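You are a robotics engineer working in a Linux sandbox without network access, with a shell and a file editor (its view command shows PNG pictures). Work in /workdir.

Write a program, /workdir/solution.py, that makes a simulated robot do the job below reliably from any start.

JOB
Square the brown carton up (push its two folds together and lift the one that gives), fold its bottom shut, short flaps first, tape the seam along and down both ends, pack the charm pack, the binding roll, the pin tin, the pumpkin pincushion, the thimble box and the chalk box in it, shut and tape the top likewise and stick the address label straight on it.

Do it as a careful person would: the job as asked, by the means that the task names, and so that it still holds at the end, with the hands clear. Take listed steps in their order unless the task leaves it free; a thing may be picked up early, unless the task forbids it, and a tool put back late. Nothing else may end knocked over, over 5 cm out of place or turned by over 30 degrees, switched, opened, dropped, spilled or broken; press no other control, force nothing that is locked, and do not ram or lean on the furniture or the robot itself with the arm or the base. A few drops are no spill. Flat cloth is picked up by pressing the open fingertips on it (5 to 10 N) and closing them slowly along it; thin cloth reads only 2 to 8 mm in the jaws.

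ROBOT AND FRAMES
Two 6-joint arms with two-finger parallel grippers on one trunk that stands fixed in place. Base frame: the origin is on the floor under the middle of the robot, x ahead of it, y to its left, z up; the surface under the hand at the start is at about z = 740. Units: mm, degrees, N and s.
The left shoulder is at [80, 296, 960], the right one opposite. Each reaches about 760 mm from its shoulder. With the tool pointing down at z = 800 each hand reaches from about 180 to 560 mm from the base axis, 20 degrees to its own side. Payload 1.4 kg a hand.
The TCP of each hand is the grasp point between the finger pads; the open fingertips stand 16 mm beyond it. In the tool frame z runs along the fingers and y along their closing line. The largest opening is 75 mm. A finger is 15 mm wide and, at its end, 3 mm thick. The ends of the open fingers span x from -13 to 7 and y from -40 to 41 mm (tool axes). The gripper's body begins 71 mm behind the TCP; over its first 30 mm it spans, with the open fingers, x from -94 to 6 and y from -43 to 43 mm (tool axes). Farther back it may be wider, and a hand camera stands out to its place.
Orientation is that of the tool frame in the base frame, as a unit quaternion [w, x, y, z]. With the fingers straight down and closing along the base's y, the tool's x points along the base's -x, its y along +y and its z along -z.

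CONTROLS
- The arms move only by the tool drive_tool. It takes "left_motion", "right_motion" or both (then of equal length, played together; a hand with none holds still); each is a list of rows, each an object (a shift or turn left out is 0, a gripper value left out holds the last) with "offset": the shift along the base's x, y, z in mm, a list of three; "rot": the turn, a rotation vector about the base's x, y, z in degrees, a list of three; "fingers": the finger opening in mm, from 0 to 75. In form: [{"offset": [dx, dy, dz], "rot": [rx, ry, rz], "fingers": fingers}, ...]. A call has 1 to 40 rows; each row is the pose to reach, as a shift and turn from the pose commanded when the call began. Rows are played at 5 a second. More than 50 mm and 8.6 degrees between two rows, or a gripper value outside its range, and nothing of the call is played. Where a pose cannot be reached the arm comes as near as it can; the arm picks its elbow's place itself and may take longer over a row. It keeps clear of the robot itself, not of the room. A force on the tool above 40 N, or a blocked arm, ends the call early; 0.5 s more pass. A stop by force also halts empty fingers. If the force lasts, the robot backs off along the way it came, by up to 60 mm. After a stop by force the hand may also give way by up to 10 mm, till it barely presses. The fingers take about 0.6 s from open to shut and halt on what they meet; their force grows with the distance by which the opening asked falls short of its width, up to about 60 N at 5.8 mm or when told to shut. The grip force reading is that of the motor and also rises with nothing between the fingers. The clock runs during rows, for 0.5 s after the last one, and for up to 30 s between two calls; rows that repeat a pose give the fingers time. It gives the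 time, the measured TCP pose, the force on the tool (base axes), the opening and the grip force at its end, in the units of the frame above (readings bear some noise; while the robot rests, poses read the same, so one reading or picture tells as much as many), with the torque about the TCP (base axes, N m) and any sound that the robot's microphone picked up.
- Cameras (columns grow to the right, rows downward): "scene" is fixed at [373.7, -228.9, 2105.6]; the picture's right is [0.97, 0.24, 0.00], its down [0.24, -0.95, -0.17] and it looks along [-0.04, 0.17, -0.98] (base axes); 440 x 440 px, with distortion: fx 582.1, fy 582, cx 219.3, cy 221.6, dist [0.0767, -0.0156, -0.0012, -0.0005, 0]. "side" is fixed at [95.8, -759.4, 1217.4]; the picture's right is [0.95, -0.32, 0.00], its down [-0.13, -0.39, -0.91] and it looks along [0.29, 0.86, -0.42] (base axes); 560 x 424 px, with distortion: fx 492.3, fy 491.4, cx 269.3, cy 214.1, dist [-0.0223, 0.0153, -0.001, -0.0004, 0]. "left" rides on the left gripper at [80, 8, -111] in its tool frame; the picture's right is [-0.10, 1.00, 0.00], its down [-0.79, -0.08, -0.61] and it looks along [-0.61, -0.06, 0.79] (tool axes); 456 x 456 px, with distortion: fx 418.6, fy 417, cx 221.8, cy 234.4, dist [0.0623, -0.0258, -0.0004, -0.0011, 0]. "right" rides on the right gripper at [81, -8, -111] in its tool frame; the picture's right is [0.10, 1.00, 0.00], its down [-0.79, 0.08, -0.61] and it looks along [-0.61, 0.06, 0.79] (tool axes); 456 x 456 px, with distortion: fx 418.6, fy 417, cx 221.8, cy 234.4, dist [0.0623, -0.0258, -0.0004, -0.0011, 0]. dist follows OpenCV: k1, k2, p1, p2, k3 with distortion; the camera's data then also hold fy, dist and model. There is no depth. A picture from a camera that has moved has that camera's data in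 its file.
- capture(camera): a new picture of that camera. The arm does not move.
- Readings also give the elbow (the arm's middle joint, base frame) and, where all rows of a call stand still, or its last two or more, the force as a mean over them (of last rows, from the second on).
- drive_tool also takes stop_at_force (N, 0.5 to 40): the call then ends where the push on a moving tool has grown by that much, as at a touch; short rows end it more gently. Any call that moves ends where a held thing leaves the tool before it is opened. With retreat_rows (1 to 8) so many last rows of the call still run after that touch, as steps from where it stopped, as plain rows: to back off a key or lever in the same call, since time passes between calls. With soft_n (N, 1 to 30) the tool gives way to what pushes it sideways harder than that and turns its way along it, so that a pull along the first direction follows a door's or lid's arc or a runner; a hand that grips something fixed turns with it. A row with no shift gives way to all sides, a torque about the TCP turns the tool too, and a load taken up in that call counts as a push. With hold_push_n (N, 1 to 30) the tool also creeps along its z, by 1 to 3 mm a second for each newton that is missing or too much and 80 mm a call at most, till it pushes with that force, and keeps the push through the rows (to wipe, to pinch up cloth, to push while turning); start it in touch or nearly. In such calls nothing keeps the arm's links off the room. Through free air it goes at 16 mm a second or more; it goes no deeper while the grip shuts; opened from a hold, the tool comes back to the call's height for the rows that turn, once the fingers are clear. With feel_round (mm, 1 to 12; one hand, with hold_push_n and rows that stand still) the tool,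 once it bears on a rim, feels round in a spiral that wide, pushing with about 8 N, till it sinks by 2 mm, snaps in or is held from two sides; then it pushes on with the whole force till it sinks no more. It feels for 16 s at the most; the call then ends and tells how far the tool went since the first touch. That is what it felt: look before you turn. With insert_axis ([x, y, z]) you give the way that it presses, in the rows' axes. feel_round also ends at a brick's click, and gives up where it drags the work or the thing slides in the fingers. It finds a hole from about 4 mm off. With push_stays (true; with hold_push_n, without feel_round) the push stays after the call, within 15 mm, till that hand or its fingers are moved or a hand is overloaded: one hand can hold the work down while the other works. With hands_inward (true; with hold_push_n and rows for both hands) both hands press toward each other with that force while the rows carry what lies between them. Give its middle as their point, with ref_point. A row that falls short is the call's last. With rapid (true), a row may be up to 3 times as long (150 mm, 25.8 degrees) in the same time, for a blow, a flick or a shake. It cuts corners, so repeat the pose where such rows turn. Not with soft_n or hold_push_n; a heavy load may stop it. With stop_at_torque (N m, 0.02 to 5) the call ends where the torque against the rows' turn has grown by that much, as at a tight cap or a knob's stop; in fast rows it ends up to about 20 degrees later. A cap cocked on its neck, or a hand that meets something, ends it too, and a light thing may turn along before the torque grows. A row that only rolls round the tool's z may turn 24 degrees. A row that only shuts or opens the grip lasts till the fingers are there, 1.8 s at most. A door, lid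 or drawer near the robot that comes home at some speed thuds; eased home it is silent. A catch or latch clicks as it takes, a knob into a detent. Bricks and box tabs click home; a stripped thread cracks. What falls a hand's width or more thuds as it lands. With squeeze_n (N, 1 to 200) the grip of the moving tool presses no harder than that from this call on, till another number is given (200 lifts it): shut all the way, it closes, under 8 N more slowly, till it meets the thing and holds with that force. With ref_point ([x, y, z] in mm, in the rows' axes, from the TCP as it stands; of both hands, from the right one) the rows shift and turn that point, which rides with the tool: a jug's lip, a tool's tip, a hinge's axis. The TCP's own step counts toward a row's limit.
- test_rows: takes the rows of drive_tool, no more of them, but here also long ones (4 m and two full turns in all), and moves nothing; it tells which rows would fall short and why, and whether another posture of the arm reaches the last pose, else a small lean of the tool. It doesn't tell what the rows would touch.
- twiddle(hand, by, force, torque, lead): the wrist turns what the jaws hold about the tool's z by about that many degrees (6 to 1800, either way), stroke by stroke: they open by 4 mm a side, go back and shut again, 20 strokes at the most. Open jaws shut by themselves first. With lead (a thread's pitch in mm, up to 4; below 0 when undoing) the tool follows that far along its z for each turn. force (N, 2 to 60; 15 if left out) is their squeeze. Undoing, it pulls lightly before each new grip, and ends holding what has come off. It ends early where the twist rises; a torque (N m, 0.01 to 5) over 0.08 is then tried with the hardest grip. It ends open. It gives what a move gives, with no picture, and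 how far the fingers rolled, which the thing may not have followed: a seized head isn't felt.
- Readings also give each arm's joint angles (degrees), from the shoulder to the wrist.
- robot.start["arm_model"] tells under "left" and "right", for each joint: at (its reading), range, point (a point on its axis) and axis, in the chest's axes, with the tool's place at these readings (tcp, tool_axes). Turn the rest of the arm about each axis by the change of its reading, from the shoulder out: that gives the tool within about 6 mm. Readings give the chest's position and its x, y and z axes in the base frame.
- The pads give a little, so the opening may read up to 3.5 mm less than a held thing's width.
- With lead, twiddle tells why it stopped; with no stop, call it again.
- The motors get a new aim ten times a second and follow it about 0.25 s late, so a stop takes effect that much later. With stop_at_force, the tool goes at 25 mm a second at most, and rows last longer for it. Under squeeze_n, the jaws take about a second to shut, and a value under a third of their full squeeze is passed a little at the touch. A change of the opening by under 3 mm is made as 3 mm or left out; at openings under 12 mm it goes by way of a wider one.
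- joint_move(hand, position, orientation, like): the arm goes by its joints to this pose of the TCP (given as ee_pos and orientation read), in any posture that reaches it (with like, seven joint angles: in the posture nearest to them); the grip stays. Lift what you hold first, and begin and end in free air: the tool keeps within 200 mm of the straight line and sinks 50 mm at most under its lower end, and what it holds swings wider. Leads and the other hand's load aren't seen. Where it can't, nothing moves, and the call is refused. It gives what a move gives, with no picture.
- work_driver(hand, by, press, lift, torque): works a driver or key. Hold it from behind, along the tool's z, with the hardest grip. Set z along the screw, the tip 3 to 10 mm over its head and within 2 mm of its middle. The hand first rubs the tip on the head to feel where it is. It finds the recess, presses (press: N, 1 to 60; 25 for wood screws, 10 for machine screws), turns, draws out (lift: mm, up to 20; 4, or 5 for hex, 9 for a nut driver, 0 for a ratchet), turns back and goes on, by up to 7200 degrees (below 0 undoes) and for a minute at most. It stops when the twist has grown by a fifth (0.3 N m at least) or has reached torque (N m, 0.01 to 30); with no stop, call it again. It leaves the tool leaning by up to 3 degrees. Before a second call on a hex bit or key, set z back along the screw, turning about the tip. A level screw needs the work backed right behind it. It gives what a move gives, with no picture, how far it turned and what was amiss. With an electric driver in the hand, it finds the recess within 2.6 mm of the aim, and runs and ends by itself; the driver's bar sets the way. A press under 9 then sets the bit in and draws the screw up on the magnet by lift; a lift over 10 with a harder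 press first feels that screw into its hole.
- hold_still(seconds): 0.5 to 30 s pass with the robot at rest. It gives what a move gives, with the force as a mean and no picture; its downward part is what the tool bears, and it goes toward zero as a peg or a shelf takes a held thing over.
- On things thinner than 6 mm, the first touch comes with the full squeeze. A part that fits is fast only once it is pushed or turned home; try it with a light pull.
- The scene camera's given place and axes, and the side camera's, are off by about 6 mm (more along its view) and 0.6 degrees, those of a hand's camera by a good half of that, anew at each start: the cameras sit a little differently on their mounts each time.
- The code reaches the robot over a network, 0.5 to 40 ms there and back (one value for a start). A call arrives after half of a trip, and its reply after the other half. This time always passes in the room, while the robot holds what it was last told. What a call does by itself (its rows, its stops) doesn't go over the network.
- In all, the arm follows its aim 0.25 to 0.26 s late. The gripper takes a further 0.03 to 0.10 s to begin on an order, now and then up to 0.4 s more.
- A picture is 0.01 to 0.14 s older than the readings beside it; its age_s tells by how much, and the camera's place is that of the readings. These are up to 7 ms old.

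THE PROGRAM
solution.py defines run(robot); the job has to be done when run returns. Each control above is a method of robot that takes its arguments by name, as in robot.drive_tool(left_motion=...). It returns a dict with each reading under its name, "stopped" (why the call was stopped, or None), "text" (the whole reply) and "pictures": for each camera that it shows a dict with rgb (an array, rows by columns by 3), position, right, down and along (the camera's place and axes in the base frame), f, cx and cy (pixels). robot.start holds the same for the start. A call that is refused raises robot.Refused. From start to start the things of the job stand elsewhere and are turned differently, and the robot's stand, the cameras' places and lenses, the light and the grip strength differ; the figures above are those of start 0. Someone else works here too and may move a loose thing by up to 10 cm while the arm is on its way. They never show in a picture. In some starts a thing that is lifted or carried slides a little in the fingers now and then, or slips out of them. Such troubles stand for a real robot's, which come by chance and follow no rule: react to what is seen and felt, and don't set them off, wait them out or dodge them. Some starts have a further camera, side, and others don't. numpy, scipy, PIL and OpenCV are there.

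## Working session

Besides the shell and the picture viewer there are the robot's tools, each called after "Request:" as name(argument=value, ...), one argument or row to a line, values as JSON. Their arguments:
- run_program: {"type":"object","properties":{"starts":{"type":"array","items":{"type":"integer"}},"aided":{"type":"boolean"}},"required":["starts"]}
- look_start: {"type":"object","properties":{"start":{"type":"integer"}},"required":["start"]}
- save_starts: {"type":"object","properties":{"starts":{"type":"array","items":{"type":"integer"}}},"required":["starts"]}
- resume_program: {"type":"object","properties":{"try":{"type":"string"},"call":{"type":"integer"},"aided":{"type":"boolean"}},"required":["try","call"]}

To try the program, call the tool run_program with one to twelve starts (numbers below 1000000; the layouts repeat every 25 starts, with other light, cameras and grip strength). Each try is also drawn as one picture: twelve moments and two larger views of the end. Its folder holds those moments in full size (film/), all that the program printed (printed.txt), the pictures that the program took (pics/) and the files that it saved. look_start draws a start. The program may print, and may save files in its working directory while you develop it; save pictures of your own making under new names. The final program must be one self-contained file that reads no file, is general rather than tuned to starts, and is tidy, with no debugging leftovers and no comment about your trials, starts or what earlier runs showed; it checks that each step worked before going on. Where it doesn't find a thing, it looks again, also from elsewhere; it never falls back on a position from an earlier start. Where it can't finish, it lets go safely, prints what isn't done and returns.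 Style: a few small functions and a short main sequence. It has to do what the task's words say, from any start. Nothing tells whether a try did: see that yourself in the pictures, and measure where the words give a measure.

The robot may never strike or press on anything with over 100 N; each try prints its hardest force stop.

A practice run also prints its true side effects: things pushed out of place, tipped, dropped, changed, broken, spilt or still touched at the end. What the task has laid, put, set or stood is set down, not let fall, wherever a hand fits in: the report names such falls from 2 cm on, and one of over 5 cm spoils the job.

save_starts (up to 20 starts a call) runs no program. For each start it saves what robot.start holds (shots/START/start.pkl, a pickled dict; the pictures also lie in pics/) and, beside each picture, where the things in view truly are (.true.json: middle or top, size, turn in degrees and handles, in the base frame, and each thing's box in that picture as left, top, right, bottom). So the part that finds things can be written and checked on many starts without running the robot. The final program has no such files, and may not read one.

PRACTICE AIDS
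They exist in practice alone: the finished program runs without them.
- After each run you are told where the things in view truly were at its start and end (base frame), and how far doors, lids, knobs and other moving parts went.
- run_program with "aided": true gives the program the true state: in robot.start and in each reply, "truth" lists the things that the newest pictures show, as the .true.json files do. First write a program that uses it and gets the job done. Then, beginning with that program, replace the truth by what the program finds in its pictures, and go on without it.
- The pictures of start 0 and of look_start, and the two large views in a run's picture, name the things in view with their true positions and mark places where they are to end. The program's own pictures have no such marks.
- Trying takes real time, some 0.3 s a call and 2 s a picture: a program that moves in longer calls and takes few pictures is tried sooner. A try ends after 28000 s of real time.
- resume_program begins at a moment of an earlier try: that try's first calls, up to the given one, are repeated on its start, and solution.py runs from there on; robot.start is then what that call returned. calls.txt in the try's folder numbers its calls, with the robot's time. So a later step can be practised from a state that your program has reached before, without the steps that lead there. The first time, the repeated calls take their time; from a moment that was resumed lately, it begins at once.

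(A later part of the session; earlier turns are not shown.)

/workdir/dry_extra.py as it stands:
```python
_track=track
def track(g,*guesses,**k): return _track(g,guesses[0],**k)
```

```bash
cd /workdir && wc -l src/*.py dev.py dry.py
```

```text
  327 src/base.py
  382 src/carton.py
   67 src/dev.py
   52 src/dev0.py
  255 src/goods.py
   73 src/main.py
  206 src/plan.py
  247 src/sight.py
  131 src/tape.py
  217 src/things.py
   32 dry.py
 1989 totalwc: dev.py: No such file or directory
```

```bash
cd /workdir && cat src/base.py src/plan.py
```

```text
import contextlib
import dataclasses
import functools
import itertools
import math
import re

import cv2
import numpy as np
from scipy.spatial.distance import cdist
from scipy.spatial.transform import Rotation

TABLE = 740.0
X, Y, Z = np.eye(3)
FINGERTIPS = 16 * Z  # in tool axes
SIDE = {"left": 1.0, "right": -1.0}
OTHER = {"left": "right", "right": "left"}
LIMITS = np.array([[-148, 173], [-88, 118], [20, 175], [-88, 88], [2, 178], [-118, 118]], float)
SAG = np.array([0, 0.055, 0.07, 0.3, 0.9, 0])  # degrees for each N m at a joint
PLAY = 0.1  # degrees of slack either way in the first joint
FRICTION = np.array([0.3, 0.7, 0.7, 0.07, 0.03, 0.03])  # N m
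STIFFNESS = np.radians([80, 80, 80, 10, 10, 10])  # N m for each degree that a motor trails its aim


class Failed(Exception):
    """A step could not be done."""


def check(condition, trouble):
    if not condition:
        raise Failed(trouble)


# ---------------------------------------------------------------- geometry

def vec(*a):
    return np.array(a, float)


def norm(v):
    return float(np.linalg.norm(v))


def unit(v):
    return np.asarray(v, float) / norm(v)


def wrap(deg, period=360.0):
    return (deg + period / 2) % period - period / 2


def cos(deg):
    return np.cos(np.radians(deg))


def sin(deg):
    return np.sin(np.radians(deg))


def heading(v):
    return math.degrees(math.atan2(v[1], v[0]))


def rotmat(v):
    return cv2.Rodrigues(np.radians(np.asarray(v, float)))[0]


def rotvec(R):
    return np.degrees(Rotation.from_matrix(R).as_rotvec())


class Pose:
    """A place and an orientation; pose * pose chains them and pose * points moves points."""

    def __init__(self, p=(0, 0, 0), R=None):
        self.p = np.array(p, float)
        self.R = np.eye(3) if R is None else R

    def __mul__(self, other):
        if isinstance(other, Pose):
            return Pose(self.p + self.R @ other.p, self.R @ other.R)
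        return np.asarray(other, float) @ self.R.T + self.p

    def __add__(self, shift):
        return Pose(self.p + shift, self.R)

    def inv(self):
        return Pose(-self.R.T @ self.p, self.R.T)

    def toward(self, other, share):
        return Pose(self.p + share * (other.p - self.p), rotmat(share * rotvec(other.R @ self.R.T)) @ self.R)

    def gap(self, other):
        """Millimetres and degrees to another pose."""
        return norm(other.p - self.p), norm(rotvec(other.R @ self.R.T))


def axes(along, camera_side):
    """Tool axes with the fingers along one direction and the camera toward another."""
    z = unit(along)
    x = unit(camera_side - z * np.dot(camera_side, z))
    return np.column_stack([x, np.cross(z, x), z])


DOWN = axes(-Z, -X)


# ---------------------------------------------------------------- arm model

def shoulder(hand):
    return vec(60, 300 * SIDE[hand], 960)


def joints(hand, pose):
    """Joint angles for a pose, and by how many degrees they keep inside their ranges."""
    s, R = SIDE[hand], pose.R
    w = pose.p - 166.3 * R[:, 2] - 44.0 * R[:, 0] - shoulder(hand)
    az = math.atan2(w[1], w[0])
    c, n = math.cos(az), math.sin(az)
    A = np.array([[c, n, 0], [-n, c, 0], [0, 0, 1]]) @ R
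    yaw = math.asin(max(-1.0, min(1.0, A[1, 2])))
    pitch = math.atan2(-A[2, 2], A[0, 2])
    roll = math.atan2(A[1, 0], A[1, 1])
    r = math.hypot(w[0], w[1]) - 20 - 74 * math.cos(pitch)
    h = w[2] + 74 * math.sin(pitch)
    reach = math.hypot(r, h)
    d = min(max(reach, 20.0), 516.0)
    lift = math.atan2(r, h) - math.acos((264 ** 2 + d * d - 252.24 ** 2) / (528 * d))
    elbow = math.pi - math.acos((264 ** 2 + 252.24 ** 2 - d * d) / (528 * 252.24)) + 0.24017
    q = np.degrees([-s * az, lift, elbow, pitch + math.pi / 2 - lift - elbow,
                    math.pi / 2 + s * yaw, -s * roll])
    return q, min((q - LIMITS[:, 0]).min(), (LIMITS[:, 1] - q).min(), 515 - reach)


def forward(hand, q):
    """The tool's pose at these joint angles, and each joint's point and axis."""
    s = SIDE[hand]
    links = ((shoulder(hand), -s * Z, q[0]), (20 * X, Y, q[1]), (264 * Z, Y, q[2] - 90),
             (vec(245, 0, 60), Y, q[3]), (74 * X, s * Z, q[4] - 90), (0 * X, -s * X, q[5]))
    p, R, points, hinges = np.zeros(3), np.eye(3), [], []
    for shift, axis, angle in links:
        p = p + R @ shift
        points.append(p)
        hinges.append(R @ axis)
        R = R @ rotmat(axis * angle)
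    tool = Pose(p + R @ vec(166.3, 0, -44), R @ np.column_stack([-Z, Y, X]))
    return tool, np.array(points), np.array(hinges)


def sag(hand, q):
    """How far each joint gives under the arm's own weight."""
    tool, P, A = forward(hand, q)
    centres = np.array([(P[1] + P[2]) / 2, (P[2] + P[3]) / 2, P[4], P[4] + 20 * tool.R[:, 2], P[4] + 80 * tool.R[:, 2]])
    weights = vec(1.3, 0.9, 0.45, 0.35, 0.6) * 9.81e-3
    moments = np.array([weights[max(j - 1, 0):] @ (centres[max(j - 1, 0):] - P[j]) for j in range(6)])
    return SAG * (moments[:, 0] * A[:, 1] - moments[:, 1] * A[:, 0])


def subdivide(hands, a, b):
    """Even steps between two sets of joint angles, each short enough for one row."""
    count, haste = 0.5, 2
    while haste > 1:
        count = math.ceil(count * haste)
        steps = np.linspace(a, b, count + 1)
        ways = [[forward(hand, q[k])[0] for q in steps] for k, hand in enumerate(hands)]
        haste = np.max([p.gap(q) / vec(44, 7.6) for way in ways for p, q in zip(way, way[1:])])
    return steps[1:]


class Arm:
    """One arm, with the errors between what its motors read and where it truly is."""

    def __init__(self, name):
        self.name = name
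        self.motors = np.zeros(6)
        self.errors = np.zeros(15)  # joint offsets, base shift, camera shift, camera turn
        self.push = np.zeros(3)  # the force that the tool is to exert
        self.point = FINGERTIPS  # where on the tool it does so
        self.carried = None  # the name of what it carries, and the grasp
        self.load = (0.0, np.zeros(3))  # the weight carried, and where on the tool
        self.held = np.zeros((0, 4))  # balls that fill what is carried, in tool axes
        self.idle = True  # whether it may be sent out of the other arm's way
        self.astray = False  # whether a stop has left its aim known only roughly

    def true(self, q):
        return forward(self.name, q + self.errors[:6] + sag(self.name, q))[0] + self.errors[6:9]

    def angles(self, pose):
        q = joints(self.name, pose + -self.errors[6:9])[0] - self.errors[:6]
        return q - sag(self.name, q)

    def command(self, pose, push):
        """The motor angles to aim at for the soft arm to stand at a pose while it pushes."""
        q = self.angles(pose)
        tool, P, A = forward(self.name, q)
        moments = np.cross(tool * self.point - P, push) + np.cross(tool * self.load[1] - P, Z * self.load[0])
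        torques = (moments * A).sum(1) / 1000
        return np.clip(q + torques / STIFFNESS + torques * SAG, *LIMITS.T)

    def give(self, way):
        """The millimetres that the working point yields to a newton in a direction."""
        tool, P, A = forward(self.name, self.angles(self.goal))
        return (np.cross(A, tool * self.point - P) @ way) ** 2 @ np.radians(1 / STIFFNESS) / 1000

    @property
    def lag(self):
        return self.goal * self.point - self.pose * self.point

    def margin(self, pose):
        q, room = joints(self.name, pose + -self.errors[6:9])
        q = q - self.errors[:6]
        return min(room, (q - LIMITS[:, 0]).min(), (LIMITS[:, 1] - q).min(), (q[2] - 35) / 2)

    def update(self, reply):
        w, x, y, z = reply[self.name + "_orientation"]
        self.read = Pose(reply[self.name + "_ee_pos"], Rotation.from_quat([x, y, z, w]).as_matrix())
        q = joints(self.name, self.read)[0]
        self.motors = vec(np.clip(self.motors[0], q[0] - PLAY, q[0] + PLAY), *q[1:])
        self.force = np.array(reply[self.name + "_wrist_force"])
        self.width = reply[self.name + "_gripper_width"]

    @property
    def q(self):
        """The joint angles, less what the joints give under the tool's push."""
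        torques = STIFFNESS * (joints(self.name, self.aim)[0] - self.motors)
        return self.motors - SAG * (torques - np.clip(torques, -FRICTION, FRICTION))

    @property
    def pose(self):
        return self.true(self.q)


class Rig:
    """The robot, driven in true poses."""

    def __init__(self, robot):
        self.robot = robot
        self.left, self.right = Arm("left"), Arm("right")
        self.arms = {"left": self.left, "right": self.right}
        self.errors = np.zeros(6)  # shift and turn of the scene camera
        self.things = {}  # the blocks that each known thing fills
        self.frames = {}  # where each was last seen
        self.homes = {}  # and where first
        self.carton = None
        self.spot = None  # the frame on the table in which the carton is worked on
        self.table = None  # a map of the table
        self.note(robot.start)
        for arm in self.arms.values():
            arm.aim = arm.read
            arm.goal = arm.pose

    def blocks(self, *but):
        return [b for name, blocks in self.things.items() if name not in but for b in blocks]

    def note(self, reply):
        self.reply = reply
        for arm in self.arms.values():
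            arm.update(reply)

    def play(self, tracks, fingers=None, **options):
        """Plays a list of (pose, push) for each hand, easing in and out."""
        arms = [self.arms[name] for name in tracks]
        stations = [[joints(arm.name, arm.aim)[0]] + [arm.command(*row) for row in tracks[arm.name]] for arm in arms]
        stations = np.array(stations).swapaxes(0, 1)
        for arm in arms:
            arm.idle = False
        steps = [stations[0]] + [q for a, b in zip(stations, stations[1:]) for q in subdivide(list(tracks), a, b)]
        for first in range(0, len(steps) - 1, 38):
            q = np.pad(steps[first:first + 39], ((1, 2), (0, 0), (0, 0)), "edge")
            aims = [[forward(name, a)[0] for a in (q[:-2, k] + q[1:-1, k] + q[2:, k]) / 3] for k, name in enumerate(tracks)]
            for arm, poses in zip(arms, aims):
                rows = [{"offset": (a.p - arm.aim.p).tolist(), "rot": rotvec(a.R @ arm.aim.R.T).tolist()} for a in poses]
                if fingers and arm.name in fingers:
                    rows[0]["fingers"] = float(fingers[arm.name])
                options[arm.name + "_motion"] = rows
            self.note(self.robot.drive_tool(**options))
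            if self.reply["stopped"] or "as far as the arm can" in self.reply["text"]:
                for arm in arms:
                    arm.aim, arm.astray = arm.read, True
                    arm.goal, arm.push = arm.pose, np.zeros(3)
                raise Failed("an arm was stopped")
            for arm, poses in zip(arms, aims):
                arm.aim, (arm.goal, arm.push) = poses[-1], tracks[arm.name][-1]

    def settle(self, arm):
        """Tells an arm in free air its aim outright, so that rows count from a known pose again."""
        x, y, z, w = Rotation.from_matrix(arm.aim.R).as_quat()
        with contextlib.suppress(self.robot.Refused):
            self.note(self.robot.joint_move(hand=arm.name, position=arm.aim.p.tolist(), orientation=[w, x, y, z]))
            arm.astray = False

    def move(self, speed=150, spin=36, fingers=None, push=None, rest=0, **goals):
        """Moves the hands in straight lines through their waypoints, in step; a new push builds up on the first leg."""
        ways = {name: goals.pop(name) for name in SIDE if name in goals}
        ways = {name: [self.arms[name].goal] + (w if isinstance(w, list) else [w]) for name, w in ways.items()}
        pushes = {name: (self.arms[name].push, (push or {}).get(name, np.zeros(3))) for name in ways}
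        tracks = {name: [] for name in ways}
        for k in range(1, max(map(len, ways.values()))):
            legs = {name: (w[min(k - 1, len(w) - 1)], w[min(k, len(w) - 1)]) for name, w in ways.items()}
            far, angle = np.max([a.gap(b) for a, b in legs.values()], axis=0)
            change = max(norm(b - a) for a, b in pushes.values()) if k == 1 else 0
            rows = max(1, math.ceil(5 * max(far / speed, angle / spin) + change / 4 - 0.01))
            for name, (a, b) in legs.items():
                old, new = pushes[name]
                tracks[name] += [(a.toward(b, s), new if k > 1 else old + s * (new - old)) for s in np.arange(1, rows + 1) / rows]
        self.play({name: t + t[-1:] * rest for name, t in tracks.items()}, fingers, **goals)

    def lead(self, hand, poses, ways=None, limit=20, near=4, backed=False):
        """Leads a hand through poses against a spring, pushing each way as hard as it takes; the other hand may back it."""
        arm, other = self.arms[hand], self.arms[OTHER[hand]]
        force = norm(arm.push)
        for pose, way in zip(poses, ways or itertools.repeat(-Z)):
            for _ in range(6):
                backing = other.push * Z - force * way * (X + Y) if backed else other.push
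                self.move(speed=60, push={hand: force * way, other.name: backing}, **{hand: pose}, **{other.name: other.goal} if backed else {})
                lag = arm.lag @ way
                force = np.clip(force + 1.5 * lag / (arm.give(way) + 0.3), 0, limit)
                if abs(lag) < near:
                    break
            check(lag < 14, "something is in a hand's way")

    def wait(self, seconds):
        self.note(self.robot.hold_still(seconds=seconds))

    def grip(self, rows=2, squeeze=None, **widths):
        options = {} if squeeze is None else {"squeeze_n": squeeze}
        self.play({name: [(self.arms[name].goal, self.arms[name].push)] * rows for name in widths}, widths, **options)


# ---------------------------------------------------------------- keeping clear

CUBE = np.array(list(itertools.product((-1, 1), repeat=3)))


class Block:
    """A box-shaped obstacle."""

    def __init__(self, pose, size):
        self.pose, self.half = pose, np.asarray(size, float) / 2

    @property
    def corners(self):
        return self.pose * (CUBE * self.half)


def upright(p, yaw=0.0):
    return Pose(p, rotmat(yaw * Z))


def tip(p, R):
    """The tool pose with these axes whose fingertips are at p."""
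    return Pose(p - 16 * R[:, 2], R)


def attitudes(hand, p, leans=(10, 22, 34, 46, 58, 68), turns=range(-90, 91, 30), rolls=range(-100, 101, 25)):
    """Tool axes to choose from at a point: leaning away from the shoulder, turned to either side, and rolled."""
    out = heading(p - shoulder(hand))
    return [rotmat((out + t) * Z) @ rotmat(-a * Y) @ rotmat((r - t) * Z) @ DOWN for a in leans for t in turns for r in rolls]


@functools.cache
def gripper_balls(width):
    """Balls (x, y, z, radius) that fill the gripper in tool axes, the fingertips first."""
    finger = ((16, 2, (-5, 4)), (0, 4.5, (-19, -8, 2)), (-18, 7.5, (-32, -16, -1)), (-34, 10, (-52, -28, -4)), (-52, 12, (-84, -58, -32, -6)))
    balls = [(x, s * (width / 2 + r), z, r) for z, r, xs in finger for x in xs for s in (1, -1)]
    balls += [(x, y, -68, 13) for x in (-82, -57, -32, -7) for y in (-31, 0, 31)]
    balls += [(-44, 0, z, 31) for z in (-95, -120, -145, -170)]
    return np.array(balls + [(x, 0, -117, 8) for x in (0, 20, 40, 60)] + [(88, 0, -113, 22)], float)


def lowest(pose, width):
    """The height of the gripper's lowest point."""
    balls = gripper_balls(round(width))
    return ((pose * balls[:, :3])[:, 2] - balls[:, 3]).min()


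def arm_balls(arm, pose, width):
    """Balls that fill the gripper, the wrist and the arm, and last what it holds."""
    s, q = SIDE[arm.name], joints(arm.name, pose)[0]
    out = vec(cos(q[0]), -s * sin(q[0]), 0)
    pitch = q[1:4].sum() - 90
    ahead, above = out * cos(pitch) - Z * sin(pitch), out * sin(pitch) + Z * cos(pitch)
    wrist = pose * vec(-44, 0, -166.3)
    root = shoulder(arm.name) + 20 * out
    elbow = root + 264 * (out * sin(q[1]) + Z * cos(q[1]))
    shares = np.array([[0], [0.2], [0.4], [0.6], [0.8]])
    links = np.vstack([wrist + 40 * above, wrist + 80 * above, wrist - 37 * ahead,
                       (wrist - 74 * ahead) * (1 - shares) + elbow * shares, elbow * (1 - shares) + root * shares])
    balls = gripper_balls(round(width))
    return (np.vstack([pose * balls[:, :3], links, pose * arm.held[:, :3]]),
            np.concatenate([balls[:, 3], np.full(len(links), 38), arm.held[:, 3]]))


def distances(points, blocks):
    """Signed distance from each point to the nearest block."""
    p, R, half = (np.array(a) for a in zip(*((b.pose.p, b.pose.R, b.half) for b in blocks)))
    d = np.abs((points - p[:, None]) @ R) - half[:, None]
    return (np.linalg.norm(np.maximum(d, 0), axis=2) + np.minimum(d.max(2), 0)).min(0)


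def lining(blocks):
    """Balls (x, y, z, radius) that line the sides of some lying blocks."""
    balls = []
    for block in blocks:
        radius = max(10, block.half.min())
        xs, ys = (np.linspace(-1, 1, 1 + math.ceil(half / radius)) for half in block.half[:2])
        centres = block.pose * ([(x, y, 0) for x in xs for y in ys if 1 in (abs(x), abs(y))] * (block.half - radius))
        balls.append(np.insert(centres, 3, radius, 1))
    return np.vstack(balls)


def apart(blocks, others):
    """The gap between two sets of blocks."""
    balls = lining(blocks)
    return (distances(balls[:, :3], others) - balls[:, 3]).min()


def between(one, other):
    """The gap between two sets of balls."""
    return (cdist(one[0], other[0]) - one[1][:, None] - other[1]).min()


BODY = [Block(Pose(p), size) for p, size in (((55, 300, 930), (115, 115, 140)), ((55, -300, 930), (115, 115, 140)),
                                             ((40, 0, 845), (260, 860, 80)), ((0, 0, 1300), (100, 100, 900)))]


def gap(arm, pose, width, blocks, touched=(), other=None):
    """The millimetres that an arm keeps from everything; its fingertips may meet the table and what is touched."""
    points, radii = balls = arm_balls(arm, pose, width)
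    gaps = [(points[10:, 2] - radii[10:]).min() + 8 - TABLE, (distances(points[:56], BODY) - radii[:56]).min()]
    if blocks:
        gaps.append((distances(points, blocks) - radii).min())
    if touched:
        gaps.append((distances(points[16:], touched) - radii[16:]).min())
    if other:
        gaps.append(between(balls, other) - 10)
    return min(gaps)


def room(arm, pose, *surroundings):
    """The least that a pose leaves to spare, in degrees of a joint or in millimetres."""
    margin = arm.margin(pose)
    return margin - 50 if margin < 0 else min(margin, gap(arm, pose, *surroundings))


def route(start, end, spare):
    """Joint angles that lead from start to end and keep clear, grown as a tree from either end."""
    ends = [(q, spare(q) - 2) for q in (start, end)]

    def free(a, b):
        steps = np.linspace(a, b, 2 + int(np.abs(b - a).max() / 2))
        return all(spare(q) >= min(20, *(least + norm(q - e) / 2 for e, least in ends)) for q in steps[::-1])

    if free(start, end):
        return [start, end]
    trees, rng = ([[start]], [[end]]), np.random.default_rng(0)
    for k in range(1500):
        mine, theirs = trees[k % 2], trees[1 - k % 2]
        way = mine[int(len(mine) * rng.random() ** 2)]
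        q = np.clip(way[-1] + rng.normal(0, 1, 6) * rng.uniform(5, 30), LIMITS[:, 0] + 8, LIMITS[:, 1] - 8)
        if free(way[-1], q):
            mine.append(way + [q])
            near = min(theirs, key=lambda w: norm(w[-1] - q))
            if free(q, near[-1]):
                return (mine[-1] + near[::-1])[::-1 if k % 2 else 1]
    raise Failed("no free way for the arm")


def partner(g, hand):
    """The balls of the other arm, unless it can make way."""
    other = g.arms[OTHER[hand]]
    return None if other.idle else arm_balls(other, other.pose, other.width)


def travel(g, hand, goal, width=None):
    """Takes a hand to a pose, clear of everything, and sets its fingers."""
    arm, other, blocks = g.arms[hand], g.arms[OTHER[hand]], g.blocks()
    start, end = arm.angles(arm.goal), arm.angles(goal)
    if width is not None and width < arm.width - 5:
        g.grip(**{hand: width})
    arm.idle, balls = False, arm_balls(other, other.pose, other.width)
    if other.idle and min(between(arm_balls(arm, arm.true(q), 75), balls) for q in np.linspace(start, end, 12)) < 50:
        park(g, other.name)
        balls = arm_balls(other, other.pose, other.width)

    def spare(q):
        pose = forward(hand, q)[0]
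        sound = norm(joints(hand, pose)[0] - q) < 1 and norm((pose * vec(-44, 0, -166) - shoulder(hand))[:2]) > 70
        return gap(arm, arm.true(q), max(arm.width, width or 0), blocks, (), balls) if sound else -np.inf

    if arm.margin(goal) < -5 or spare(end) < -5:
        raise Failed(f"the {hand} hand cannot get to {np.round(goal.p)}")
    g.play({hand: [(arm.true(q), 0 * Z) for q in route(start, end, spare)[1:]]}, None if width is None else {hand: width})
    if arm.astray:
        g.settle(arm)


def best(options, rate):
    """The option whose worst rating is highest, and that rating; rate yields an option's ratings one by one."""
    winner, record = None, -np.inf
    for option in options:
        worst = np.inf
        for rating in rate(option):
            worst = min(worst, rating)
            if worst <= record:
                break
        else:
            winner, record = option, worst
    return winner, record


def choose(g, hand, ways, width, *touched):
    """Of some ways, the best ones first, one that the hand can follow clear of all but the things that it is to touch."""
    surroundings = g.blocks(*touched), [b for name in touched for b in g.things[name]], partner(g, hand)

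    def rate(option):
        yield 15 - 8 * option[0] / len(ways)
        yield from (room(g.arms[hand], pose, width, *surroundings) for pose in option[1])

    (number, way), rating = best(enumerate(ways), rate)
    log("chose", number, "of", len(ways), rating)
    check(rating > -3, f"the {hand} hand has no room at {np.round(way[0].p)}")
    return way


PARK = {hand: Pose((230, 480 * s, 990), rotmat(30 * s * Z) @ DOWN) for hand, s in SIDE.items()}


def park(g, *hands):
    for hand in hands or SIDE:
        if g.arms[hand].goal.gap(PARK[hand])[0] > 20:
            travel(g, hand, PARK[hand])
        g.arms[hand].idle = True
```

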